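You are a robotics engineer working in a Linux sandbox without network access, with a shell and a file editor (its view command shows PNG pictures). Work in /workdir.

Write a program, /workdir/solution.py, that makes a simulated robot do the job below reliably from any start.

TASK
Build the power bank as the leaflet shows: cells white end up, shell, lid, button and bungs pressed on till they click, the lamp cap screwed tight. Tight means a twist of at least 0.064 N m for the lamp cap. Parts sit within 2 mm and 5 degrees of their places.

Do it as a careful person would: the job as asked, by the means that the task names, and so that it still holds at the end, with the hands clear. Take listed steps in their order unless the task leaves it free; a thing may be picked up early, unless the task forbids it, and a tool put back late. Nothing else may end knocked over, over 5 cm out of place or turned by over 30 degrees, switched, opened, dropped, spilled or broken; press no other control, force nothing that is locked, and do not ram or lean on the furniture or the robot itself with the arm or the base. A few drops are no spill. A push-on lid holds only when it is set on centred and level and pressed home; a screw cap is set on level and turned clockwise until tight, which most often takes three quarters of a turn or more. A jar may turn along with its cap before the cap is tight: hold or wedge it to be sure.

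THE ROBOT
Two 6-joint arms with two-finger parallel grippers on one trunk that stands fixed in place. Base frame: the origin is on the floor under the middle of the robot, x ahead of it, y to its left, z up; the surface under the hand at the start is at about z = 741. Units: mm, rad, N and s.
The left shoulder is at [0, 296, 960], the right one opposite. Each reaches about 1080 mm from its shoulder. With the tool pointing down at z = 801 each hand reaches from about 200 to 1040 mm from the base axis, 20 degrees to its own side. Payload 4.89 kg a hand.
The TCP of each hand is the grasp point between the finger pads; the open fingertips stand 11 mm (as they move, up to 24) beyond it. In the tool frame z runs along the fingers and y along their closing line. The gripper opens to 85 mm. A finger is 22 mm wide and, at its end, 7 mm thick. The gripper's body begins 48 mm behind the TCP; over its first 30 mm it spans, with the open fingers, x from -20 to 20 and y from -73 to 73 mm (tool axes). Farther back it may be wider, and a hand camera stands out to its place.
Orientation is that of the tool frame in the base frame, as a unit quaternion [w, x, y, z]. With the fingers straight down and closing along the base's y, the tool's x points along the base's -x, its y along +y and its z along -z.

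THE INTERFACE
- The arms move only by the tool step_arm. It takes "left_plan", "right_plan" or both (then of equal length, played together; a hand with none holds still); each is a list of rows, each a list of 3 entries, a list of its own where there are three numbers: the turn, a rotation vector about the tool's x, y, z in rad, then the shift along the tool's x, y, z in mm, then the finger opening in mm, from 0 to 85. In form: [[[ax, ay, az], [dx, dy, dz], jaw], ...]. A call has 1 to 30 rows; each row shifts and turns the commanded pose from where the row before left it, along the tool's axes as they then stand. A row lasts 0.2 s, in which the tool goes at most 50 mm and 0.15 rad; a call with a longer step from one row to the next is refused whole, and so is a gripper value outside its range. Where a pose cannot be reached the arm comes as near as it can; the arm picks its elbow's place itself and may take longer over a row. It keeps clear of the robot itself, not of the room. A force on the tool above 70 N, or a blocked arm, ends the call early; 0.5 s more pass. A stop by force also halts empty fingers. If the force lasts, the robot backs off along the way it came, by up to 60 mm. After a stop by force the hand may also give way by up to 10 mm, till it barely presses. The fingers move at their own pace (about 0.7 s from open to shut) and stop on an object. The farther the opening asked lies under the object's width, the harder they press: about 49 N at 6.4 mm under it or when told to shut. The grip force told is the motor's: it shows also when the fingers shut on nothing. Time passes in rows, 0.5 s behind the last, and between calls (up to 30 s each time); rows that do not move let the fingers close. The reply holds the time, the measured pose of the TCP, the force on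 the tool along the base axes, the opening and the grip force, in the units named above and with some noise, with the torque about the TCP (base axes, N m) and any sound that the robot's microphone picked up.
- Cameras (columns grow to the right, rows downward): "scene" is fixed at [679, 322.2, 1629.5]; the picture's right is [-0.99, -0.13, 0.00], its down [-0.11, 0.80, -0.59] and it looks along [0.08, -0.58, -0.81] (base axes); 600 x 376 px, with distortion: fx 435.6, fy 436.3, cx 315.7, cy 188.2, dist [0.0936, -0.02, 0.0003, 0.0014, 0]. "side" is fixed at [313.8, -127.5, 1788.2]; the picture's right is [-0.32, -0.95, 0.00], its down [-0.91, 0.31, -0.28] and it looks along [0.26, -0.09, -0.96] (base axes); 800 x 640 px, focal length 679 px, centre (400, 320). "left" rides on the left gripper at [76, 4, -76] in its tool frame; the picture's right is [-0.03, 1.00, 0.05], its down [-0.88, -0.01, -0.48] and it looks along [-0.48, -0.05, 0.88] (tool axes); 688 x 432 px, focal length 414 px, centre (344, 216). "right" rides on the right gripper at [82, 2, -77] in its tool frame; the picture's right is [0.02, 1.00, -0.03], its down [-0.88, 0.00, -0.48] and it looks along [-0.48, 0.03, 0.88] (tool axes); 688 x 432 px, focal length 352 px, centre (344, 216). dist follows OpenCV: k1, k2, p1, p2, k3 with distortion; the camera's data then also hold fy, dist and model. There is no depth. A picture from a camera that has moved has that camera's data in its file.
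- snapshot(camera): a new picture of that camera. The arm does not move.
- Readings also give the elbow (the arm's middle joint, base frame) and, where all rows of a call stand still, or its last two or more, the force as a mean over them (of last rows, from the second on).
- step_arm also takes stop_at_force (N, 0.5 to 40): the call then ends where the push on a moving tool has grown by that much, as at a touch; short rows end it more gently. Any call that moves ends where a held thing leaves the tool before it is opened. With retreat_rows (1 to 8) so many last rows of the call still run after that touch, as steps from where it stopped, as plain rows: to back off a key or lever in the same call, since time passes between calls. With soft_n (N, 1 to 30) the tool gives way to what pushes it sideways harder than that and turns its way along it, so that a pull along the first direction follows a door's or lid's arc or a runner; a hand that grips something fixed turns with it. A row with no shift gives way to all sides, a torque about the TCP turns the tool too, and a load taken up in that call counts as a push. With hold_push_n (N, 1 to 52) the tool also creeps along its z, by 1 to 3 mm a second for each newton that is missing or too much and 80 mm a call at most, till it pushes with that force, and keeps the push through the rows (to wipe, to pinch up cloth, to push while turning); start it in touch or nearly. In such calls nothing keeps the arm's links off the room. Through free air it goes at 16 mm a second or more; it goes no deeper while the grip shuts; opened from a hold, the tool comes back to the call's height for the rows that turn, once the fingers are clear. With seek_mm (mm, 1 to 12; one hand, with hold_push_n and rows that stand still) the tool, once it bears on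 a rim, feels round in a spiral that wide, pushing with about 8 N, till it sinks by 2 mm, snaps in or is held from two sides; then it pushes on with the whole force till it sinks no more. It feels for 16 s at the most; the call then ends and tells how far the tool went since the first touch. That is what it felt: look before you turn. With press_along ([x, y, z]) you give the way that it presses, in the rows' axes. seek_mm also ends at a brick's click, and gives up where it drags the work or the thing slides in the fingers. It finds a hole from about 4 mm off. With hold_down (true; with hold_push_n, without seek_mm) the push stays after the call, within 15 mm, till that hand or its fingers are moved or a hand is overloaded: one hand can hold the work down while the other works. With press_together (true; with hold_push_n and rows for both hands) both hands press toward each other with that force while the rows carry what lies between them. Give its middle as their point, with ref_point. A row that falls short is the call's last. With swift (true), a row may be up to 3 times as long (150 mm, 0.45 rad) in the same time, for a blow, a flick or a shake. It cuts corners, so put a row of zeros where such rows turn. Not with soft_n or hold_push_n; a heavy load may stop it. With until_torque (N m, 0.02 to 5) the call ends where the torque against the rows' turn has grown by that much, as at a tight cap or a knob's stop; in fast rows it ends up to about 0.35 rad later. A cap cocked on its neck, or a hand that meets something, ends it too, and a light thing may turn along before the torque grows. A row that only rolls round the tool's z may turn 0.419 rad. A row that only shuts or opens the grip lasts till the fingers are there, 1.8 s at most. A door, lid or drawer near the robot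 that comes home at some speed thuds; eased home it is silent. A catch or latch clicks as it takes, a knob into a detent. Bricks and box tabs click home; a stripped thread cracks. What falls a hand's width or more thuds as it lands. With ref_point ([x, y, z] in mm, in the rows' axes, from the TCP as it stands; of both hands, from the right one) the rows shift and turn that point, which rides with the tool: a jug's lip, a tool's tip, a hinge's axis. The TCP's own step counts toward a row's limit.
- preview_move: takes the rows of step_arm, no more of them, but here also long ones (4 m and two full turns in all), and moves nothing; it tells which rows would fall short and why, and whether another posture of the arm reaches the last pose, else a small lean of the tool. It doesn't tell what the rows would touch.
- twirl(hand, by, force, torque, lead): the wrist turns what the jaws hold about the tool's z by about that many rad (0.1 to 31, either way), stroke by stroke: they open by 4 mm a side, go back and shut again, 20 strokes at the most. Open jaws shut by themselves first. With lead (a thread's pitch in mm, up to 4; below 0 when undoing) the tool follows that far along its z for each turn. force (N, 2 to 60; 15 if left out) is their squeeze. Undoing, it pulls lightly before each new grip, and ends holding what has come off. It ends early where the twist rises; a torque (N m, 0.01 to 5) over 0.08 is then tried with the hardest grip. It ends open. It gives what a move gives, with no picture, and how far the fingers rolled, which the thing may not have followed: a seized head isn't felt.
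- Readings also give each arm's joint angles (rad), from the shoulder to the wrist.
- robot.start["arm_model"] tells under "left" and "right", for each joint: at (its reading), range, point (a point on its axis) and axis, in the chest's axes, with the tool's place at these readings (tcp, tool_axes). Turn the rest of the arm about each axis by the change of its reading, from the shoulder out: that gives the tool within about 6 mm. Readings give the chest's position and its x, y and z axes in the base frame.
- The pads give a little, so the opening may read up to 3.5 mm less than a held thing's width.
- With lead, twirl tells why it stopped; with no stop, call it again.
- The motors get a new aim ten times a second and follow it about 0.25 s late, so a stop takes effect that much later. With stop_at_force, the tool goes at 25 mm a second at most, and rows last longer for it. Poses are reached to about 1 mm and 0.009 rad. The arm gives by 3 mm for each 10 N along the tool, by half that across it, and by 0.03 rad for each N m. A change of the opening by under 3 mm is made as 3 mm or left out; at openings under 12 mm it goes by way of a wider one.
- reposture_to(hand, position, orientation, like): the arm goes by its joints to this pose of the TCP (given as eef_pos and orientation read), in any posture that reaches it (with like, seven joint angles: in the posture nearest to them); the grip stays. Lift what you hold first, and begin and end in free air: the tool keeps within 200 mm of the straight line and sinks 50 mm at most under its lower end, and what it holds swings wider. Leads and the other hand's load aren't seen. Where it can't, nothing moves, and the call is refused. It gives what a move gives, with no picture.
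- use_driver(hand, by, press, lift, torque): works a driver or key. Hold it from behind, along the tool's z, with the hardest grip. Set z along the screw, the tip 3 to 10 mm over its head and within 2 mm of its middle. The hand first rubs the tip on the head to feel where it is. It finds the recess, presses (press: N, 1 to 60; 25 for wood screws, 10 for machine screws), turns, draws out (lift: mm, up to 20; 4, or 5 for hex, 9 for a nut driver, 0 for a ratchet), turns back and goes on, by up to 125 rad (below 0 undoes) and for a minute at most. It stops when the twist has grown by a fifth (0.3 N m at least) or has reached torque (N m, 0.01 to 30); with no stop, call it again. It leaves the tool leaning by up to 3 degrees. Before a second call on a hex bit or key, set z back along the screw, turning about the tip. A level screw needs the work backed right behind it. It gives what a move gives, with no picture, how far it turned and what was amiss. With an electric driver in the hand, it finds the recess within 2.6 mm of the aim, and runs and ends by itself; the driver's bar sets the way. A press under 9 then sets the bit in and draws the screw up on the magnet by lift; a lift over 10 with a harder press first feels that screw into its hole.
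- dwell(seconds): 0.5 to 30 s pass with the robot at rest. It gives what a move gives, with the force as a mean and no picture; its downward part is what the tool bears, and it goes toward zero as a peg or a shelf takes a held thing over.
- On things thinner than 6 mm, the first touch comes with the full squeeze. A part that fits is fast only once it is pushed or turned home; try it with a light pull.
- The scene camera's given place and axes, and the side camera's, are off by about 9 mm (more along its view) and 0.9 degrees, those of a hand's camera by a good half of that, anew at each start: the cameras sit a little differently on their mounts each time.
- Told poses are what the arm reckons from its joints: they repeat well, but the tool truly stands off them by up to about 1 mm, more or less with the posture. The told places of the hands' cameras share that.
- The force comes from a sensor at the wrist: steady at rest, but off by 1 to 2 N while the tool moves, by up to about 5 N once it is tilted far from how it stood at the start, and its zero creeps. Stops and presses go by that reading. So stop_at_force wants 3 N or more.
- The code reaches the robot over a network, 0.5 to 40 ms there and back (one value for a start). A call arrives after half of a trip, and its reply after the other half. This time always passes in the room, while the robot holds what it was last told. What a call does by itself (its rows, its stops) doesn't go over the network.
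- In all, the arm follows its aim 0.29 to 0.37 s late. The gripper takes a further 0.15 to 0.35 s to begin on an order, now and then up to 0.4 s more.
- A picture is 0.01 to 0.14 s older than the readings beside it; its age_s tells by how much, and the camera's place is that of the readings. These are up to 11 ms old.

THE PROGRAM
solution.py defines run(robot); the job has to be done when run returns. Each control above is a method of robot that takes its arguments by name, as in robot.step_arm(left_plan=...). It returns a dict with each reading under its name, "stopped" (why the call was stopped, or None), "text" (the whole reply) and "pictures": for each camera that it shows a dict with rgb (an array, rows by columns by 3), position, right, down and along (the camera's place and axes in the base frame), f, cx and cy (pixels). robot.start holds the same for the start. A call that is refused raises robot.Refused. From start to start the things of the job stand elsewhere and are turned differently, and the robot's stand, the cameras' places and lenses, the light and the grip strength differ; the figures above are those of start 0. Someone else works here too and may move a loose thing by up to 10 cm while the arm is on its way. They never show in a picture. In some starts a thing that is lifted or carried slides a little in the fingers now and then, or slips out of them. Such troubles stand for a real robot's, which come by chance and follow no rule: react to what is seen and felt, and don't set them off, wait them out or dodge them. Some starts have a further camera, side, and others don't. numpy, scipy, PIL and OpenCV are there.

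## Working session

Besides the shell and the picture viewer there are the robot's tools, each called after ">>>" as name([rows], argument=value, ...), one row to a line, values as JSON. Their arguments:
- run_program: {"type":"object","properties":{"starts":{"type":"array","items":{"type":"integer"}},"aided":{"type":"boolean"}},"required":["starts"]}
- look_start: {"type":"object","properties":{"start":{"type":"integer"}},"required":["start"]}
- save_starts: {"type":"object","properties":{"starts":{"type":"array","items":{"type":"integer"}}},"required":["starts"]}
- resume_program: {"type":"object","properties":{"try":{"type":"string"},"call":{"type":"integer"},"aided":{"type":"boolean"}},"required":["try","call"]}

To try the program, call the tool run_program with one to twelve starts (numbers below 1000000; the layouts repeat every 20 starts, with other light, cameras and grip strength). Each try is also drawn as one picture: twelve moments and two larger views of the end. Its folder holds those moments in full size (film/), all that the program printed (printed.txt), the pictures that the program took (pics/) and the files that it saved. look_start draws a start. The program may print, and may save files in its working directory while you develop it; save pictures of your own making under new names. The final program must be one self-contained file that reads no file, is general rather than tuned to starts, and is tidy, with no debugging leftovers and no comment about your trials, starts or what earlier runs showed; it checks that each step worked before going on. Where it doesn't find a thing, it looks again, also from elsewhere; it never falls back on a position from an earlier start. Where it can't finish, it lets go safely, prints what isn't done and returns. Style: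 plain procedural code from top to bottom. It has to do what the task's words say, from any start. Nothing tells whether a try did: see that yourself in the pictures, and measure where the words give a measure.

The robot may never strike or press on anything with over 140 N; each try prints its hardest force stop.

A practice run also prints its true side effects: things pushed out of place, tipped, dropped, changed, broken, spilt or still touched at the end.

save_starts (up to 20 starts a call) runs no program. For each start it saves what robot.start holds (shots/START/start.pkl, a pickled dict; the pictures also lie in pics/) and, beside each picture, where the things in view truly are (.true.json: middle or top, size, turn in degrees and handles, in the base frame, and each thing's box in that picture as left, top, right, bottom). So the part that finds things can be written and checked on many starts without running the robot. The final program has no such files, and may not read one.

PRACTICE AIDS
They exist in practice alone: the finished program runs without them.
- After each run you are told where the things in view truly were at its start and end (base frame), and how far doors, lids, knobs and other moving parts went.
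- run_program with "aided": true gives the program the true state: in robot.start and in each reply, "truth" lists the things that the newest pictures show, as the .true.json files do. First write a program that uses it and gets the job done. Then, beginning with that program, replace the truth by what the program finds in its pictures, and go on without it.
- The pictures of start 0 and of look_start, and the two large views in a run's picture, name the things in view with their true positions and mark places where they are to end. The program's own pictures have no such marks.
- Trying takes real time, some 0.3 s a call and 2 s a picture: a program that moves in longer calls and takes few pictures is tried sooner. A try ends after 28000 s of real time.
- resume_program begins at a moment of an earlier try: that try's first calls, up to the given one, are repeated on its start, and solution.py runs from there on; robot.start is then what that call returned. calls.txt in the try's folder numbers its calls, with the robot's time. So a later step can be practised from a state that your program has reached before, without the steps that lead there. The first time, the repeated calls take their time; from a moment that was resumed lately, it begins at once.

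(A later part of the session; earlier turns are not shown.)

```bash
cd /workdir/dev; ls; wc -l src/*
```

```text
after.sh
b1.py
b2.py
b3.py
b4.py
b5.py
b6.py
b7.py
b8.py
boards.pkl
build.sh
c1.py
c2.py
c3.py
c4.py
c5.py
c6.py
cal1.pkl
cv.py
d1.py
d2.py
d3.py
d4.py
d5.py
d6.py
d7.py
d8.py
e1.py
ed.py
fin.py
final.py
g1.py
g10.py
g11.py
g12.py
g13.py
g14.py
g15.py
g16.py
g17.py
g18.py
g19.py
g2.py
g20.py
g21.py
g22.py
g23.py
g24.py
g25.py
g26.py
g27.py
g28.py
g3.py
g4.py
g5.py
g6.py
g7.py
g8.py
g9.py
h1.py
h2.py
hook.py
k1.py
k2.py
k3.py
lean.py
lib0.py
m1.py
m2.py
m3.py
mats.pkl
mk_things.py
mkresume.py
off.py
p1.py
p2.py
p3.py
p4.py
p5.py
p6.py
p7.py
p8.py
pp.py
q.py
r1.py
rep.sh
resume.py
roll.py
scene_0.png
scene_12.png
scene_18.png
scene_6.png
sheet.py
show.py
side_0.png
side_12.png
side_16.png
side_4.png
side_8.png
sol_050.py
sol_062.py
sol_066.py
sol_074.py
src
src_028
src_043
src_044
src_049
src_050
src_060
src_066
src_074
st.py
st2.py
st3.py
st4.py
t1.py
t10.py
t11.py
t12.py
t2.py
t3.py
t4.py
t5.py
t6.py
t7.py
t8.py
t9.py
t_gather.py
t_survey.py
things.pkl
tile.py
tr.py
truth.pkl
truth.py
v.png
v2.png
w.py
z.py
zb.py
zt.py
    98 src/a_base.py
   184 src/b_parts.py
   141 src/c_arm.py
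   182 src/d_move.py
   231 src/e_see.py
   114 src/f_setup.py
   570 src/g_find.py
    93 src/h_grasp.py
   249 src/i_carry.py
   242 src/j_build.py
  2104 total
```

```bash
cd /workdir/dev; cat src/j_build.py
```

```text
# ---------------------------------------------------------------- building

def inspect(hand, kind, goal, least=0.3):
    """Looks at the part that the hand has just left."""
    return seen_at(kind, close_looks(hand, backed(STATE[hand]["aim"], 25)), goal, least)


def clicks():
    """How many more parts were heard to snap home than to pop off."""
    return len(STATE["sounds"]) - 2 * STATE["sounds"].count("pop")


def push_on(hand, kind, pose):
    """Pushes on a part's top with the fingertips."""
    hold = holds_of(kind, pose)[0]
    jaw = hold["width"] * STATE["scale"] - 8
    _, tool = access(hand, kind, pose, hold, STATE["things"])
    if tool is not None:
        tool[2, 3] = pose[2, 3] + hold["high"] * STATE["scale"] + tip_depth(jaw)
        travel(hand, backed(tool, 40), jaw)
        settle(hand, backed(tool, 12))
        glide(hand, backed(tool, -5), 1.2, stop_at_force=5)
        press(hand, PUSHES)
        glide(hand, backed(tool, 40), 9)


def reseat_case(hand, wanted):
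    """Presses the lid down again if something popped, and fewer clicks than wanted have made up for it."""
    for lid in fitted("lid"):
        if "pop" in STATE["sounds"] and clicks() < wanted:
            push_on(hand, "lid", lid["pose"])


def click_home(hand, kind, goal):
    """Presses the load on and lets go. If it has not clicked by then, the fingertips push on its top."""
    if clicks() < 1 and kind != "shell":        # held fast as it clicks, the shell would jerk the holder up
        press(hand, PUSHES[:-2])
    note("in", height_over(hand, goal))
    let_go(hand)
    for _ in range(2):
        reseat_case(hand, 1)
        if clicks() < 1:
            push_on(hand, kind, goal)
    reseat_case(hand, 1)
    if clicks() < 1:
        pose = inspect(hand, kind, goal)
        if pose is None or (pose - goal)[2, 3] > 1:
            lose(kind, goal, "did not click")
        print(f"the {kind} is seen to be down in its place, though no click was heard")


def twirl(hand, angle):
    """Turns the cap. Tells whether the wrist felt it go tight."""
    command(hand, "twirl", hand=hand, by=angle, force=25, torque=TWIST, lead=float(PITCH * np.sign(angle)))
    resync(hand)
    note("twirl", STATE["reply"]["fingers rolled"], STATE["reply"]["stopped"], STATE["sounds"])
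    return "torque asked" in str(STATE["reply"]["stopped"])


def screw_home(hand, goal):
    """Turns the cap from its place on the neck till it is tight and is seen to be down on the lid."""
    load, STATE[hand]["load"] = STATE[hand]["load"], None
    pose, home = goal, goal @ shift(0, 0, -THREAD * STATE["scale"])
    tight = False
    for _ in range(4):
        tool = shift(0, 0, (pose - goal)[2, 3]) @ goal @ load["hold"]["grip"]
        if length((told(hand) - tool)[:3, 3]) > 3:
            set_jaw(hand, jaw_for(load["hold"]))
            settle(hand, backed(tool, 20))
            glide(hand, tool, 4, stop_at_force=6)
        if tight:
            twirl(hand, -5.0)       # it went tight too soon, so it is turned back to find the thread
        tight = twirl(hand, 30.0)
        glide(hand, backed(STATE[hand]["aim"], 45), 9, jaw_for(load["hold"]))
        reseat_case(hand, 0)
        pose = inspect(hand, "cap", shift(0, 0, 1) @ home)
        if pose is None:
            lose("cap", goal, "does not sit on its neck")
        if tight and (pose - home)[2, 3] < 1.4:
            return
    raise Stuck("the cap does not get tight")


def choose(kind, goal):
    """The loose part that is best to take, and the way to take it straight to the goal, if there is one."""
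    if not loose(kind):
        search(kind)
    if not loose(kind):
        raise Stuck(f"no loose {kind} is to be seen")
    likely = sorted(loose(kind), key=lambda thing: -thing["share"])[:PARTS[kind]["count"] - len(fitted(kind))]
    options = [(plan(thing, [(goal, 0)]), thing) for thing in likely]
    way, thing = min(options, key=lambda option: (not sits_at(kind, option[1]["pose"], goal), option[1]["askew"],
                                                  option[0]["cost"] if option[0] else np.inf))
    if way is None and kind == "divider" and thing["askew"]:        # either of its ends may go into the slot
        turned = end_for_end(kind, thing["pose"])
        way = plan(thing, [(goal, 0)], pose=turned)
        thing["pose"] = turned if way else thing["pose"]
    return thing, way


def lies_on_work(thing):
    """Whether a loose part has come down on the holder or on what is built on it, and not in a place of its own."""
    kind, pose = thing["kind"], thing["pose"]
    x, y, _ = apply(invert(fitted("holder")[0]["pose"]), middle_of(kind, pose)) / STATE["scale"]
    placed = any(sits_at(kind, pose, goal_of(step)) for step in STEPS if step["kind"] == kind)
    return abs(x) < 78 and abs(y) < 37 and not placed


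def make_way(thing):
    """Moves a loose part that keeps the hands from this one. Tells whether there was such a part."""
    middle = np.array([[*middle_of(thing["kind"], thing["pose"]), 70]])
    near = [other for kind in PARTS if kind not in CARDS for other in loose(kind)
            if other is not thing and things_gap(middle, [other]) < 0]
    return any(fetch(other) for other in sorted(near, key=lambda other: things_gap(middle, [other])))


def steps_left():
    done = [thing.get("step") for thing in STATE["things"]]
    return [step for step in STEPS if step not in done]


def check_plate(hand):
    """The shell's click can toss the plate off its pins, and then it has to be fitted again."""
    for plate in fitted("plate"):
        if inspect(hand, "plate", plate["pose"], 0.6) is None:
            forget(plate)
            lose("plate", plate["pose"], "seems to have left its pins")


def fit_next():
    """One go at the next step. Tells whether the part is now in place, not just brought nearer."""
    step = steps_left()[0]
    kind, goal = step["kind"], goal_of(step)
    thing, way = choose(kind, goal)
    if sits_at(kind, thing["pose"], goal) and not step["finish"]:
        thing.update(fitted=True, step=step)
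        return True
    if any(fetch(other) for name in PARTS for other in loose(name) if other is not thing and lies_on_work(other)):
        return False
    awkward = way is None or kind not in CARDS and (thing["askew"] or way["cost"] > 7 and not thing["fetched"])
    if awkward and fetch(thing):
        return False
    if way is None and make_way(thing):
        return False
    if way is None:
        forget(thing)
        lose(kind, thing["pose"], "lies where no hand gets at it")
    hand, goal = way["hand"], STATE[way["hand"]]["reckoning"] @ way["goal"]
    pick_up(thing, way)
    if not lower(hand, goal, step):
        raise Trouble(f"the {kind} does not go in")
    if step["finish"] == "screw":
        screw_home(hand, goal)
    elif step["finish"] == "click":
        click_home(hand, kind, goal)
        inspect(hand, kind, goal)  #DEV
    else:
        let_go(hand)
        if inspect(hand, kind, goal) is None:
            lose(kind, goal, "is not seen in its place")
    STATE["things"].append({"kind": kind, "pose": way["goal"], "fitted": True, "step": step})
    if kind == "shell":
        check_plate(hand)
    return True


def make_room():
    """Moves a part that the growing power bank would hem in. Tells whether there is none left."""
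    case = [{"kind": step["kind"], "pose": goal_of(step)} for step in STEPS if step["finish"]]
    for thing in [thing for kind in SMALL + ("spacer", "plate", "lid") for thing in loose(kind)]:
        if things_gap(np.array([[*thing["pose"][:3, 3], 70]]), case) < 0:
            way = plan(thing, [(thing["pose"], 0)], True, among=STATE["things"] + case)
            if (way is None or way["cost"] > 12) and not thing["fetched"] and fetch(thing):
                return False
    return True


def clear_hand(hand):
    """Puts back what the hand still holds, and draws it up."""
    arm = STATE[hand]
    if arm["load"]:
        glide(hand, raised(arm["aim"], arm["jaw"], load_balls(hand)), 5)
        set_down(hand, arm["load"]["origin"])
    if raised(arm["aim"], arm["jaw"])[2, 3] > arm["aim"][2, 3] + 1:
        glide(hand, raised(arm["aim"], arm["jaw"]), 15)


def persist(action):
    """Has go after go at something, tidying up in between. Tells whether it got done."""
    for hand in OTHER:
        STATE[hand]["shy"] = 0
    for attempt in range(GOES):
        try:
            for hand in OTHER if attempt else []:
                clear_hand(hand)
            mark()
            for kind in list(STATE["astray"]):
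                search(kind)
            if action():
                return True
        except SETBACKS as trouble:
            print(trouble)
            note("TROUBLE", repr(trouble), STATE["reply"]["stopped"], STATE["reply"].get("heard"))
    return False


def retire(hand):
    """Leaves the hand empty and out of the way. A load that cannot be put back is set down where it is."""
    for attempt in range(2):
        try:
            if attempt and STATE[hand]["load"]:
                glide(hand, shift(0, 0, STATE["table"] - told(hand)[2, 3]) @ STATE[hand]["aim"], 3, stop_at_force=4)
                let_go(hand)
            clear_hand(hand)
            return park(hand)
        except (*SETBACKS, Stuck) as trouble:
            print(trouble)


def run(robot):
    STATE.clear()
    STATE.update(robot=robot, reply=robot.start, table=741.0, scale=1.0, things=[], astray={}, stands=[], snags=[],
                 sounds=[], knocks=0, surveys=0)
    for hand in OTHER:
        STATE[hand] = read_arm(robot.start, hand)
        note_parked(hand)
    try:
        for hand in OTHER:
            park(hand)
        find_holder()
        find_parts()
        enlist_left()
        persist(make_room)
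        while steps_left():
            if not persist(fit_next):
                raise Stuck(f"the {steps_left()[0]['kind']} could not be fitted")
    except (*SETBACKS, Stuck) as trouble:
        print(trouble)
    for hand in OTHER:
        retire(hand)
    undone = [step["kind"] for step in steps_left()]
    print("not fitted: " + ", ".join(undone) if undone else "the power bank is built")
```

```bash
cd /workdir/dev; cat src/a_base.py src/b_parts.py src/i_carry.py
```

```text
"""Builds the power bank on the cell holder that sits in the jig.

Poses are 4 x 4 matrices in mm. The sizes of parts are nominal and grow with the
kit's scale, which is measured on the holder. A part's origin is the middle of
its foot. The bench frame lies on the table under the holder, x to the right and
y away from the robot.
"""
import re

import cv2
import numpy as np
from scipy.optimize import least_squares, minimize
from scipy.spatial.transform import Rotation

STATE = {}


class Trouble(Exception):
    """A step did not go as it should, and may be tried again."""


class Stuck(Exception):
    """The job cannot be finished."""


SETBACKS = (Trouble, ArithmeticError, LookupError, ValueError, cv2.error)       # a poor picture can upset the sums


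# ---------------------------------------------------------------- geometry

def shift(x, y, z):
    pose = np.eye(4)
    pose[:3, 3] = x, y, z
    return pose


def spin(x, y, z):
    pose = np.eye(4)
    pose[:3, :3] = cv2.Rodrigues(np.array([x, y, z], float))[0]
    return pose


def invert(pose):
    back = np.eye(4)
    back[:3, :3] = pose[:3, :3].T
    back[:3, 3] = -pose[:3, 3] @ pose[:3, :3]
    return back


def apply(pose, points):
    return np.asarray(points, float) @ pose[:3, :3].T + pose[:3, 3]


def rotation_vector(pose):
    return Rotation.from_matrix(pose[:3, :3]).as_rotvec()


def yaw_of(pose):
    return np.arctan2(pose[1, 0], pose[0, 0])


def tilt_of(pose):
    return np.arccos(np.clip(pose[2, 2], -1, 1))


def upright(point, yaw):
    return shift(*point) @ spin(0, 0, yaw)


def length(vector):
    return np.linalg.norm(vector, axis=-1)


def unit(vector):
    return vector / np.maximum(length(vector), 1e-9)[..., None]


def box(size_x, size_y, low, high, x=0.0, y=0.0):
    return np.array([[x + i * size_x, y + j * size_y, z]
                     for z in (low, high) for i, j in ((-.5, -.5), (.5, -.5), (.5, .5), (-.5, .5))])


def rectangle(size_x, size_y, z, x=0.0, y=0.0):
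    return box(size_x, size_y, z, z, x, y)[:4]


def circle(radius, z, x=0.0, y=0.0):
    angles = np.arange(24) * np.pi / 12
    return np.stack([x + radius * np.cos(angles), y + radius * np.sin(angles), np.full(24, float(z))], 1)


def drum(radius, low, high, x=0.0, y=0.0):
    return np.vstack([circle(radius, low, x, y), circle(radius, high, x, y)])


DOWN = spin(0, np.pi, 0)


# ---------------------------------------------------------------- the parts

def trace(points, colour, sign=1, **more):
    """A convex outline; sign tells whether its inside is higher (1) or lower (-1) in that channel.

    It shows from above (facing 1, as flat ones do unless told otherwise), from below (-1) or from all sides (0);
    axis tells which way counts as up for that. Only what lies lower than upto is used.
    """
    return {"points": points, "channel": colour, "sign": sign, "facing": int(np.ptp(points[:, 2]) == 0),
            "axis": 2, "upto": np.inf, **more}


def solid(size_x, size_y, low, high, x=0.0, y=0.0, radius=0.0):
    """An upright block with rounded corners."""
    return x, y, (low + high) / 2, size_x / 2, size_y / 2, (high - low) / 2, radius


def post(radius, low, high, x=0.0, y=0.0):
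    return solid(2 * radius, 2 * radius, low, high, x, y, radius)


STEEP, FLAT = (0, -.2, .25), (.5, .75, -.45, 1.0)      # tilts of the tool; those above 0 lift the camera


def pinch(width, low, high, points=((0, 0),), yaws=(0,), tilts=STEEP + FLAT[:2], asides=(0,), cost=0, **more):
    """Places for the pads, which reach down to low on faces that end at high.

    spare: how much wider the fingers open; squeeze: how much narrower they shut;
    fetch: it serves only to bring the part nearer; frame: the part is turned by this first.
    """
    return [{"width": width, "low": low, "high": high, "point": point, "yaw": yaw, "tilt": tilt, "aside": aside,
             "cost": cost + 8 * abs(tilt) + 0.1 * abs(aside), "spare": 12, "squeeze": 20, "fetch": False,
             "frame": np.eye(4), **more} for point in points for yaw in yaws for tilt in tilts for aside in asides]


CELL_GRID = [(x, y) for x in (-37.5, -12.5, 12.5, 37.5) for y in (-13, 13)]
CELLS_X = -17.25        # the middle of the cells on the holder, whose origin is level with its sockets' floors
HOLDER_TOP = 12.1
NECK_X = -42.2          # the lamp's neck on the lid
STANDING = np.eye(4)
ON_END, ON_SIDE = spin(0, np.pi / 2, 0), spin(-np.pi / 2, 0, 0)
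BOTH_WAYS, ACROSS, ALL_ROUND = (0, np.pi), (np.pi / 2, -np.pi / 2), np.arange(24) * np.pi / 12
CARDS, SMALL = ("divider", "board"), ("button", "cap", "bung")
WARM = ("divider", "plate", "button", "bung")       # their colours may pass for each other
PORTS = [trace(rectangle(4.8, 12, 73, 0, y), "grey", -1, round=1) for y in (-12, 12)]
BOARD_EDGES = [trace(box(1.6, 41.5, 0, 66), "green", round=2, upto=56)] + [
    trace(body, "green", -1, round=1, facing=side, axis=0, upto=58.1) for side in (-1, 1)
    for body in (box(3, 12, 26, 38, 2.3 * side), *[box(2.7, 14, 58, 73, 2.15 * side, y) for y in (-12, 12)])]
POCKETS = [trace(circle(10.4, 0, x, y), "grey", -1, facing=-1) for x, y in CELL_GRID]
HOLLOW = [trace(circle(13.9, 0), "grey", facing=-1), trace(circle(9.6, 0), "grey", -1, facing=-1)]
SLANTS, LEANS = (-1.1, -.9, -.7, .7, .9, 1.1), (-1.3, -1.1, -.5, .5, 1.1, 1.3)

# count: how many the power bank takes; hull: the body as it shows; solids: the room it takes up;
# turns: the turns that leave it the same; colour: its paint; coat: the painted bodies, if not the hull;
# sought: the ways of lying in which the paint finds it at a glance; rests: how it may be laid on the table;
# leans: the slants from which it tips back onto its foot, or a card onto its face;
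# loops: the outlines that show on it as it stands; held: those that show elsewhere, if they differ;
# ends: a channel, places high and low in it that tell its ends apart, and the way they face; holds: where to take it.
PARTS = {
    "holder": {
        "count": 1, "hull": box(135.6, 50, 0, HOLDER_TOP), "turns": (0,),
        "solids": [solid(135.6, 50, 0, HOLDER_TOP), solid(156, 74, -12, 4), solid(200, 22, -12, -2)],
        "loops": [trace(circle(6.05, 0, x + CELLS_X, y), "grey", well=(HOLDER_TOP, 8.6)) for x, y in CELL_GRID]},
    "shell": {
        "count": 1, "hull": box(141, 55, 0, 80), "turns": BOTH_WAYS,
        "colour": "teal", "sought": [STANDING, ON_SIDE], "rests": [STANDING, ON_SIDE],
        "solids": [solid(141, 2, 0, 80, 0, y) for y in (-26.5, 26.5)] + [solid(2, 55, 0, 80, x) for x in (-69.5, 69.5)],
        "loops": [trace(box(141, 55, 0, 80), "teal")],
        "holds": pinch(55, 60, 80)
        + [way for rim, frame in ((80, STANDING), (0, DOWN)) for depth, cost in ((22, 0), (13, 4))
           for way in pinch(2, rim - depth, rim, [(69.5, 0)], ACROSS, SLANTS, (0, -5, 5), cost,
                            spare=16, fetch=True, frame=frame)]
        + [way for side in (-1, 1) for way in pinch(80, 5, 27.5, [(x, 40 * side) for x in (0, -40, 40)], BOTH_WAYS,
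                                                    fetch=True, frame=spin(-side * np.pi / 2, 0, 0))]
        + pinch(55, 60, 80, [(-45, 0), (45, 0)], cost=3, fetch=True)},
    "lid": {
        "count": 1, "hull": box(141, 55.5, 6, 11.5), "turns": (0,),
        "colour": "black", "coat": [box(140, 54.5, 1, 11.5)], "rests": [STANDING, DOWN], "leans": LEANS,
        "solids": [solid(141, 55.5, 0, 11.5), post(8.5, 11, 17, NECK_X), post(2.5, 11, 17, 4.5)],
        "loops": [trace(box(141, 55.5, 6, 11.5), "grey", -1, round=4, facing=1),
                  trace(circle(8.45, 17, NECK_X), "grey"),
                  trace(np.r_[box(141, 55.5, 6, 11.5), rectangle(136, 50.5, 0)], "grey", -1, round=4, facing=-1)],
        "ends": ("grey", circle(5.5, 17, NECK_X), circle(19, 11.5, NECK_X), 1),
        "holds": pinch(55, 6, 11.5, yaws=BOTH_WAYS)
        + pinch(55, 4, 11.5, [(-40, 0), (40, 0)], BOTH_WAYS, cost=3, fetch=True)
        + pinch(16.9, 12.8, 17, [(NECK_X, 0)], ACROSS, STEEP, cost=10, fetch=True)},
    "spacer": {
        "count": 1, "hull": box(99.2, 49.3, 0, 10), "turns": BOTH_WAYS, "rests": [STANDING, DOWN], "leans": LEANS,
        "solids": [solid(99.2, 49.3, 0, 10), post(2, 10, 16, -25), post(2, 10, 16, 25)],
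        "loops": POCKETS + [trace(circle(5.45, 10, x, y), "grey", -1) for x, y in CELL_GRID],
        "held": POCKETS + [trace(circle(5.45, 10, x, y), "grey", 0) for x, y in CELL_GRID]
        + [trace(box(99, 49, 0, 10), "grey", 0, round=4)],
        "ends": ("grey", circle(3, 0), circle(8, 0, 12.5, 13), -1),
        "holds": pinch(49, 2.5, 10) + pinch(49, 2.5, 10, [(-30, 0), (30, 0)], cost=3, fetch=True)
        + pinch(54, 11.5, 16, yaws=ACROSS[:1], cost=8, squeeze=4, fetch=True)},
    "plate": {
        "count": 1, "hull": np.vstack([box(91.3, 39.7, 0, 1.7), box(21.6, 13.7, 2, 9.9)]), "turns": BOTH_WAYS,
        "colour": "orange", "coat": [box(91.3, 39.7, 0, 1.7)], "sought": [STANDING],
        "rests": [STANDING, DOWN], "leans": LEANS,
        "solids": [solid(91.3, 39.7, 0, 1.7), solid(21.6, 13.7, 0, 10)],
        "loops": [trace(box(91.3, 39.7, 0, 1.7), "warm", round=4),
                  trace(box(21.6, 13.7, 2, 9.9), "lemon", round=2, facing=1)],
        "ends": ("lemon", circle(4, 9.9), circle(4, 1.7, 36), 1),
        "holds": pinch(14, 3.8, 10) + pinch(21.8, 3.8, 10, yaws=ACROSS[:1], cost=2)
        + pinch(39.7, 0, 1.7, [(-34, 0), (0, 0), (34, 0)], tilts=(0,), cost=12, squeeze=4, fetch=True)},
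    "cell": {
        "count": 8, "hull": drum(9, 0, 65), "turns": ALL_ROUND, "colour": "purple", "rests": [STANDING, ON_END],
        "solids": [post(9, 0, 65)],
        "loops": [trace(drum(9, 0.5, 64), "purple"), trace(circle(7.15, 64), "grey")],
        "ends": ("grey", circle(5.4, 64), circle(1.2, 64.5), 1),
        "holds": pinch(18, 46, 64, asides=(0, -5.5, 5.5), spare=9)
        + pinch(18, 26, 40, tilts=(0,), cost=5, spare=9, fetch=True)
        + pinch(65, -5, 5, [(0, 32.5)], BOTH_WAYS, asides=(0, -6, 6), cost=5, fetch=True, frame=ON_SIDE)},
    "divider": {
        "count": 1, "hull": box(1.8, 42, 0, 62), "turns": BOTH_WAYS,
        "colour": "red", "sought": [STANDING], "rests": [ON_END], "leans": (-.9, -.5, .5, .9),
        "solids": [solid(1.8, 42, 0, 62)],
        "loops": [trace(box(1.8, 42, 0, 62), "red")],
        "holds": pinch(42, 42, 62, asides=(0, -4, 4), squeeze=2.5)
        + pinch(42, 10, 30, tilts=(0,), cost=5, squeeze=2.5, fetch=True)
        + pinch(62, -5, 5, [(0, 31)], tilts=(0,), cost=8, squeeze=2.5, fetch=True, frame=ON_SIDE)},
    "board": {
        "count": 1, "hull": box(7, 42, 0, 73), "turns": BOTH_WAYS,
        "colour": "green", "coat": [box(1.6, 41.6, 0, 66)], "rests": [ON_END], "leans": (-.9, -.5, .5, .9),
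        "solids": [solid(7, 42, 0, 73)],
        "loops": PORTS, "held": PORTS + BOARD_EDGES,
        "ends": ("green", box(0, 24, 1, 3), box(0, 24, 63, 65), 0),
        "holds": pinch(41.6, 46, 66) + pinch(41.6, 10, 30, tilts=(0,), cost=5, fetch=True)
        + pinch(73, -5, 5, [(0, 36.5)], tilts=(0,), cost=8, fetch=True, frame=ON_SIDE)},
    "cap": {
        "count": 1, "hull": drum(14, 0, 11), "turns": ALL_ROUND, "rests": [STANDING, ON_END], "leans": (.4, .7),
        "solids": [post(14, 0, 15)],
        "loops": HOLLOW + [trace(circle(13.9, 11), "grey")],
        "held": HOLLOW + [trace(np.r_[drum(13.9, 0, 11), circle(5, 14.4)], "grey", 0),
                          trace(circle(13.9, 11), "grey", 0)],
        "ends": ("grey", circle(11.5, 0), circle(6, 0), -1),
        "holds": pinch(27.7, 3.5, 11, tilts=(0,)) + pinch(27.7, 2.5, 11, tilts=STEEP + FLAT, fetch=True)},
    "button": {
        "count": 1, "hull": drum(7.15, 0, 9.6), "turns": ALL_ROUND,
        "colour": "orange", "sought": [STANDING], "rests": [STANDING, ON_END], "leans": (.3, .55),
        "solids": [post(7.15, 0, 9.6)],
        "loops": [trace(drum(7.15, 0, 9.6), "warm")],
        "ends": ("grey", circle(5.4, 0), circle(1, 0), -1),
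        "holds": pinch(14.8, 3, 9.6, tilts=STEEP)
        + pinch(14.8, 2, 7.6, tilts=STEEP + FLAT, asides=(0, -5, 5), fetch=True)},
    "bung": {
        "count": 2, "hull": box(12, 18, 4.8, 12.8), "turns": BOTH_WAYS,
        "colour": "yellow", "coat": [box(11.6, 17.4, 4.8, 12.8), box(5.5, 12, 0, 4.8)],
        "sought": [STANDING], "rests": [STANDING, ON_END, ON_SIDE],
        "solids": [solid(11.6, 17.4, 0, 12.8, radius=1.5)],
        "loops": [trace(box(11.6, 17.4, 5.1, 12.6), "warm", round=2)],
        "holds": pinch(11.4, 6.5, 12.8, yaws=ACROSS[:1], tilts=STEEP, asides=(0, -3, 3))
        + [way for width, yaw, cost in ((11.4, np.pi / 2, 0), (17.4, 0, 0), (19.8, .58, 5), (19.8, -.58, 5))
           for way in pinch(width, 4, 12.8, yaws=(yaw,), tilts=STEEP + FLAT, cost=cost, fetch=True)]},
}


def stage(kind, place, gates, seated, push, finish=None):
    """A part's place on the holder; how far above it the part has to be well aimed, and lies when it has gone in;
    the force that guides it in; how it is made fast."""
    return {"kind": kind, "place": place, "gates": gates, "seated": seated, "push": push, "finish": finish}


GOES = 16               # how often a step is tried
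PROBES = ((0, 0), (0, 0), (0, 1), (0, -1), (1, 0), (-1, 0), (0, 0), (1, 1), (-1, -1), (1, -1), (-1, 1),
          (2.2, 0), (-2.2, 0), (0, 2.2), (0, -2.2))
WIDE_PROBES = ((3.4, 0), (-3.4, 0), (4.6, 0), (-4.6, 0))     # a card that lay flat is held less exactly
PUSHES = (14, 22, 28, 34, 40, 46, 52)       # N; the last two are more than a grip holds
TWIST = 0.16            # N m; well over what the cap needs, as the wrist's reading is noisy
THREAD = 3.2            # how far the cap sinks as it is screwed on
PITCH = 1.0
STEPS = [stage("cell", (x + CELLS_X, y, 0), [HOLDER_TOP], 4, 10) for x, y in CELL_GRID] + [
    stage("divider", (38, 0, 0), [HOLDER_TOP], 4, 5),
    stage("board", (56, 0, 0), [HOLDER_TOP], 4, 8),
    stage("spacer", (CELLS_X, 0, 57), [8], 2.5, 8),
    stage("plate", (CELLS_X, 0, 67), [6], 2.5, 6),
    stage("shell", (0, 0, 0), [74, 17], 4, 10, "click"),
    stage("lid", (0.2, 0, 74), [6], 3.5, 8, "click"),
    stage("button", (4.7, 0, 86), [4.5], 2.8, 4, "click"),
    stage("cap", (NECK_X + 0.3, 0, 89.5), [1.5], 1, 3, "screw"),
    stage("bung", (56, -12, 81.7), [5], 7, 4, "click"),
    stage("bung", (56, 12, 81.7), [5], 7, 4, "click")]


# ---------------------------------------------------------------- picking up and setting down

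def close_looks(hand, hover):
    """Two pictures of what lies before the hand at this pose: one from the side, then one from there."""
    high = backed(hover, (raised(hover, 85) - hover)[2, 3] / -hover[2, 2])
    views = []
    for roll in sorted((1.3, -1.3, 0.7, -0.7), key=lambda roll: (-abs(roll), abs(roll_of(hand, hover) + roll))):
        side = raised(high @ spin(0, 0, roll), 85)
        if not views and room_gap(hand, side, 85) > 8:
            travel(hand, side, 85)
            views.append(snap(hand))
    travel(hand, hover, 85)
    return views + [snap(hand)]


def take_aim(thing, way):
    """Has a close look at a thing. Returns the tool's pose for the planned hold on it."""
    kind, hand = thing["kind"], way["hand"]
    take_turn(hand)
    STATE["snags"].append(way["take"])      # it stays listed if the hand does not get there
    views = close_looks(hand, backed(way["take"], LOOK_BACK))
    STATE["snags"].pop()
    slant_shows = thing["askew"] and kind not in ("button", "bung")
    pose, _ = refined(kind, views, thing["pose"], (10, 5, 3, 2), slant_shows)
    share = refined(kind, views[-1:], pose, (2,), slant_shows)[1]
    note(kind, hand, way["hold"]["tilt"], way["hold"]["aside"], "cost", way["cost"], "share", share, six(invert(thing["pose"]) @ pose), "z", pose[2, 3] - STATE["table"])
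    if share < (0.2 if thing["askew"] else 0.55 if kind in SMALL and thing["share"] < 1 else 0.35):
        forget(thing)
        lose(kind, thing["pose"], "is not where it was seen")
    pose = squared(kind, pose) if thing["askew"] else pose
    take = pose @ invert(thing["pose"]) @ way["take"]
    thing["pose"] = pose
    take_stock(views)
    if pads_apart(take, way["take"]) > 6:
        raise Trouble(f"the {kind} lies otherwise than it seemed")
    return take


def pick_up(thing, way):
    """Takes a thing in the planned way and lifts it."""
    kind, hand, hold = thing["kind"], way["hand"], way["hold"]
    take = take_aim(thing, way)
    width = hold["width"] * STATE["scale"]
    set_jaw(hand, jaw_for(hold))
    above = hand_gap(take, width, []) - 3
    thin = above < (4 if kind == "divider" else 0)      # then the fingertips have to press on the table
    if settle(hand, backed(take, 30)) or glide(hand, shift(0, 0, 3 * thin) @ take, 4, stop_at_force=6):
        mishap = "could not be reached, as the fingers met something"
    elif not thing["askew"] and noted("last look", refined(kind, [snap(hand)], thing["pose"], (3, 2), kind in CARDS)[1]) < 0.18:
        mishap = "is no longer between the fingers"
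    else:
        if thin and glide(hand, shift(0, 0, -8) @ take, 0.8, stop_at_force=4):
            glide(hand, shift(0, 0, -6) @ STATE[hand]["aim"], 2)
        set_jaw(hand, width - hold["squeeze"])
        note("grip", opening(hand) - width, STATE["reply"][hand + "_force"])
        mishap = None if grips(hand, hold) and -3.5 < opening(hand) - width < 2.5 else "was not gripped as it should be"
    if mishap:
        STATE["snags"].append(take)
        set_jaw(hand, jaw_for(hold))
        glide(hand, backed(take, LOOK_BACK), 9)
        forget(thing)
        lose(kind, thing["pose"], mishap)
    if thin:
        take[2, 3] = told(hand)[2, 3] + max(above, 0)
    miss = invert(told(hand)) @ take
    grip = shift(miss[0, 3], 0, miss[2, 3]) @ spin(0, rotation_vector(miss)[1], 0) @ invert(hold["grip"])
    STATE[hand]["load"] = {
        "kind": kind, "hold": hold, "grip": grip, "taken": grip, "down": down_in_hand(hand), "askew": thing["askew"],
        "origin": take @ invert(hold["grip"]), "balls": np.insert(hull_of(kind), 3, 2.0, axis=1)}
    forget(thing)
    glide(hand, shift(0, 0, 25) @ take, 5)


def down_in_hand(hand):
    """The angle from the fingers' direction to straight down."""
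    return np.arctan2(*-STATE[hand]["aim"][2, [0, 2]])


def look_in_hand(hand, bumped):
    """Measures how far the load has slid between the pads and, if it may have been bumped, how far it has turned."""
    load = STATE[hand]["load"]
    kind, grip, card = load["kind"], load["grip"], load["kind"] in CARDS
    view, loops = {**snap(hand), "told": STATE[hand]["mount"]}, held_loops(kind)
    top = shift(*2 * middle_of(kind, STANDING))
    pivot = shift(*(grip @ top)[:3, 3]) if card else shift(0, 0, tip_depth(opening(hand)) - 8)
    downs = np.linspace(load["down"], down_in_hand(hand), 1 + int(15 * abs(load["down"] - down_in_hand(hand))))
    swings = np.arange(-0.1, 0.101, 0.01) if card else [0]
    swung = [pivot @ spin(0, swing, 0) @ invert(pivot) @ grip for swing in swings]
    axes, aside = pivot @ spin(0, downs.mean(), 0), 2.0 * (len(downs) > 1)
    slid, best = grip, 0.0
    for ways, doubt in ((np.arange(-2, 2.1, 0.5), 0), (np.arange(-14 * bumped, 20, 0.5), 0.08)):
        start = best_of([view], loops, [shift(*apply(spin(0, down, 0), [0, 0, way])) @ pose
                                        for way in ways for down in downs for pose in swung])
        pose, share, _, _ = fit([view], loops, start, axes, [aside, 0.3, 3, 0.003, 0.05 * card, 0.003], (4, 2, 2))
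        if share - doubt > best:
            slid, best = pose, share
    turned, share, _, _ = fit([view], loops, slid, axes, [3, 0, 3, 0, 0.1, 0], (12, 6, 3, 2))
    if bumped and share > max(best + 0.25, 0.55) and kind not in SMALL:
        slid = turned
    risen = max(0, -(invert(axes) @ slid @ invert(load["taken"]) @ axes)[2, 3])
    slid = shift(*risen * axes[:3, 2]) @ slid       # nothing slides upward
    if card and load["askew"]:                      # it may also have been taken with a twist
        slid = fit([view], loops, slid, slid @ top, [2, 0.3, 3, 0.003, 0.05, 0.05])[0]
    sights = unit(hull_of(kind, grip) - eye(view)[:3, 3])
    if card or length(np.cross(sights, hull_of(kind, slid) - hull_of(kind, grip))).max() > 1.7:
        load["grip"] = slid
    note("in hand", best, share, six(invert(axes) @ slid @ invert(grip) @ axes)[[0, 1, 2, 4]], "" if load["grip"] is grip or card else "SLID")


def holding_at(hand, pose):
    """The tool's pose that brings the load to this pose."""
    return pose @ invert(STATE[hand]["load"]["grip"])


def height_over(hand, goal):
    return (told_load(hand) - goal)[2, 3] / STATE["scale"]


def press(hand, forces):
    """Pushes straight down, harder and harder till a sound is heard, and eases off.

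    The hand gives way sideways, since a slanting push would pry the case off the holder.
    """
    zero, heard, pushing = np.array(STATE["reply"][hand + "_force"]), len(STATE["sounds"]), 0
    for force in forces + (3,):
        if len(STATE["sounds"]) == heard or force < pushing:
            aim = STATE[hand]["aim"]
            inward = unit((STATE[hand]["base"] - aim[:3, 3]) * [1, 1, 0])
            aside = SPLAY * (force - pushing) * inward + GIVE * (STATE["reply"][hand + "_force"] - zero) * [1, 1, 0]
            follow(hand, [shift(*aside * min(row / 3, 1)) @ aim for row in range(1, 7)],
                   hold_push_n=force, press_along=(-aim[2, :3]).tolist())
            pushing = force
            note("press", force, STATE["reply"][hand + "_force"], (told(hand) - aim)[:3, 3], STATE["sounds"])


def lower(hand, goal, step):
    """Lowers the load to a goal, feeling round for it if it stands up on something. Tells whether it went in.

    The shell is not lifted back through its first gate, as it might drag the spacer along.
    """
    gates = [gate * STATE["scale"] + 3 for gate in step["gates"]]
    STATE["sounds"] = []
    for tried, (x, y) in enumerate(PROBES + WIDE_PROBES * int(STATE[hand]["load"]["askew"])):
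        if tried:
            glide(hand, shift(0, 0, max(8, gates[0] + 3 - (told_load(hand) - goal)[2, 3])) @ STATE[hand]["aim"], 5)
        if x == y == 0:
            if len(gates) == len(step["gates"]):
                travel(hand, raised(holding_at(hand, goal), STATE[hand]["jaw"], load_balls(hand)))
            look_in_hand(hand, tried > 0)
        put = holding_at(hand, goal)
        across = unit(put[:3, 1] * [1, 1, 0])
        put = shift(*x * np.cross(across, [0, 0, -1]) + y * across) @ put
        for gate, end in zip(gates, gates[1:] + [-8]):
            settle(hand, shift(0, 0, gate) @ put)
            if glide(hand, shift(0, 0, end) @ put, 1.2, stop_at_force=step["push"]):
                break
            gates = gates[-1:]
        note("down", x, y, height_over(hand, goal), STATE["reply"].get("heard"))
        if STATE["sounds"] or height_over(hand, goal) < step["seated"]:
            return True
    return False


def let_go(hand):
    """Opens the fingers and draws them off the load."""
    load, STATE[hand]["load"] = STATE[hand]["load"], None
    set_jaw(hand, jaw_for(load["hold"]))
    glide(hand, backed(STATE[hand]["aim"], 45), 9)


def set_down(hand, goal):
    """Leaves the load at a place. A part that lay askew may settle otherwise, and is looked at anew."""
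    kind, askew = STATE[hand]["load"]["kind"], STATE[hand]["load"]["askew"]
    down = lower(hand, goal, stage(kind, None, [20], 5, 4))
    let_go(hand)
    if down and not askew:
        add_loose(kind, goal, fetched=True)
    else:
        STATE["astray"][kind] = goal


def releases(kind, place):
    """The poses from which a part settles into this place when it is let go, each with a cost."""
    poses = [(shift(0, 0, lift) @ place, lift) for lift in ((0, 4, 8) if kind in SMALL else (0,))]
    x, y, _ = hull_of(kind).max(0)
    for lean in PARTS[kind].get("leans", ()) if kind in CARDS or tilt_of(place) < 0.1 else ():
        corner, turn = ((0, y, 0), spin(0, 0, -lean)) if kind in CARDS else ((x, 0, 0), spin(0, lean, 0))
        edge = shift(*np.sign(lean) * np.array(corner))
        poses.append((place @ edge @ turn @ invert(edge), 10 * abs(lean)))
    return poses


def free_places(thing):
    """Poses for a thing where a fresh picture shows bare table before the holder, each with a cost."""
    kind, bench = thing["kind"], STATE["bench"]
    take_turn("right")
    view = look_at("right", apply(bench, [-60, -210, 0]), yaw_of(bench) + np.pi / 2, 0.25, 440)
    if view is None:
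        return []
    image = np.log(cv2.GaussianBlur(view["rgb"], (0, 0), 1.2) + 25)
    bare = np.float32(cv2.morphologyEx(image, cv2.MORPH_GRADIENT, np.ones((3, 3))).max(2) < 0.06)
    paint(view, padded(thing, 6), bare, 1)
    for other in STATE["things"]:
        if other is not thing:
            paint(view, padded(other, 0), bare, 0)
    x, y = np.meshgrid(np.arange(-460, 360, 2), np.arange(FRONT_Y, 0, 2))
    ground = apply(bench, np.stack([x, y, 0 * x], -1))
    clutter = 1 - sample(bare * view["free"], project(view, ground))
    rests = PARTS[kind]["rests"][:None if thing["askew"] or tilt_of(thing["pose"]) > 0.5 else 1]
    places = []
    for rest in rests:
        for yaw in (0,) if PARTS[kind]["turns"] is ALL_ROUND and not thing["askew"] else ALL_ROUND[::2]:
            outline = apply(spin(0, 0, yaw), rectangle(*np.ptp(hull_of(kind, rest), axis=0)[:2] + 48, 0))
            foot = cv2.fillConvexPoly(np.zeros((131, 131), np.float32), np.int32(outline[:, :2] / 2 + 65.5), 1)
            costs = 200 * cv2.filter2D(clutter, -1, foot / foot.sum()) + np.hypot(x + 80, y + 200) / 200
            costs[(y + outline[:, 1].min() < FRONT_Y + 30) | (abs(x + 50) > 270)] = np.inf
            for _ in range(4):
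                best = np.unravel_index(costs.argmin(), costs.shape)
                if costs[best] < 15:
                    places.append((resting(kind, rest, ground[best], yaw_of(bench) + yaw), costs[best]))
                costs[np.hypot(x - x[best], y - y[best]) < 70] = np.inf
    note("free", len(places), np.sort([cost for _, cost in places])[:12:3])
    return sorted(places, key=lambda place: place[1])


def fetch(thing):
    """Stands a thing on a free place, or else lays it so that this can be done next. Tells whether a hand got at it."""
    places = free_places(thing)
    goals = [[(pose, cost + more) for pose, more in releases(thing["kind"], place)[:None if thing["askew"] else 1]]
             for place, cost in places]
    standing = [goal for group in goals if tilt_of(group[0][0]) < 0.1 for goal in group]
    lying = [group for group in goals if tilt_of(group[0][0]) >= 0.1]
    way, onward = plan(thing, standing, True), standing + [(slot, 0) for slot in slots_of(thing["kind"])]
    for group in lying:
        if way is None or way["cost"] > 40:
            halfway = plan(thing, group, True)
            if halfway and halfway["cost"] < 25 and plan(thing, onward, bool(standing), group[0][0]):
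                way = halfway
    way = way or plan(thing, sum(lying, []), True)
    if way is None and thing["askew"]:
        as_it_lies = spin(*rotation_vector(thing["pose"]))
        way = plan(thing, [(resting(thing["kind"], as_it_lies, middle_of(thing["kind"], place), yaw), cost)
                           for place, cost in places[:2] for yaw in ALL_ROUND[::2]], True)
    if way:
        pick_up(thing, way)
        set_down(way["hand"], way["goal"])
    return way is not None
```

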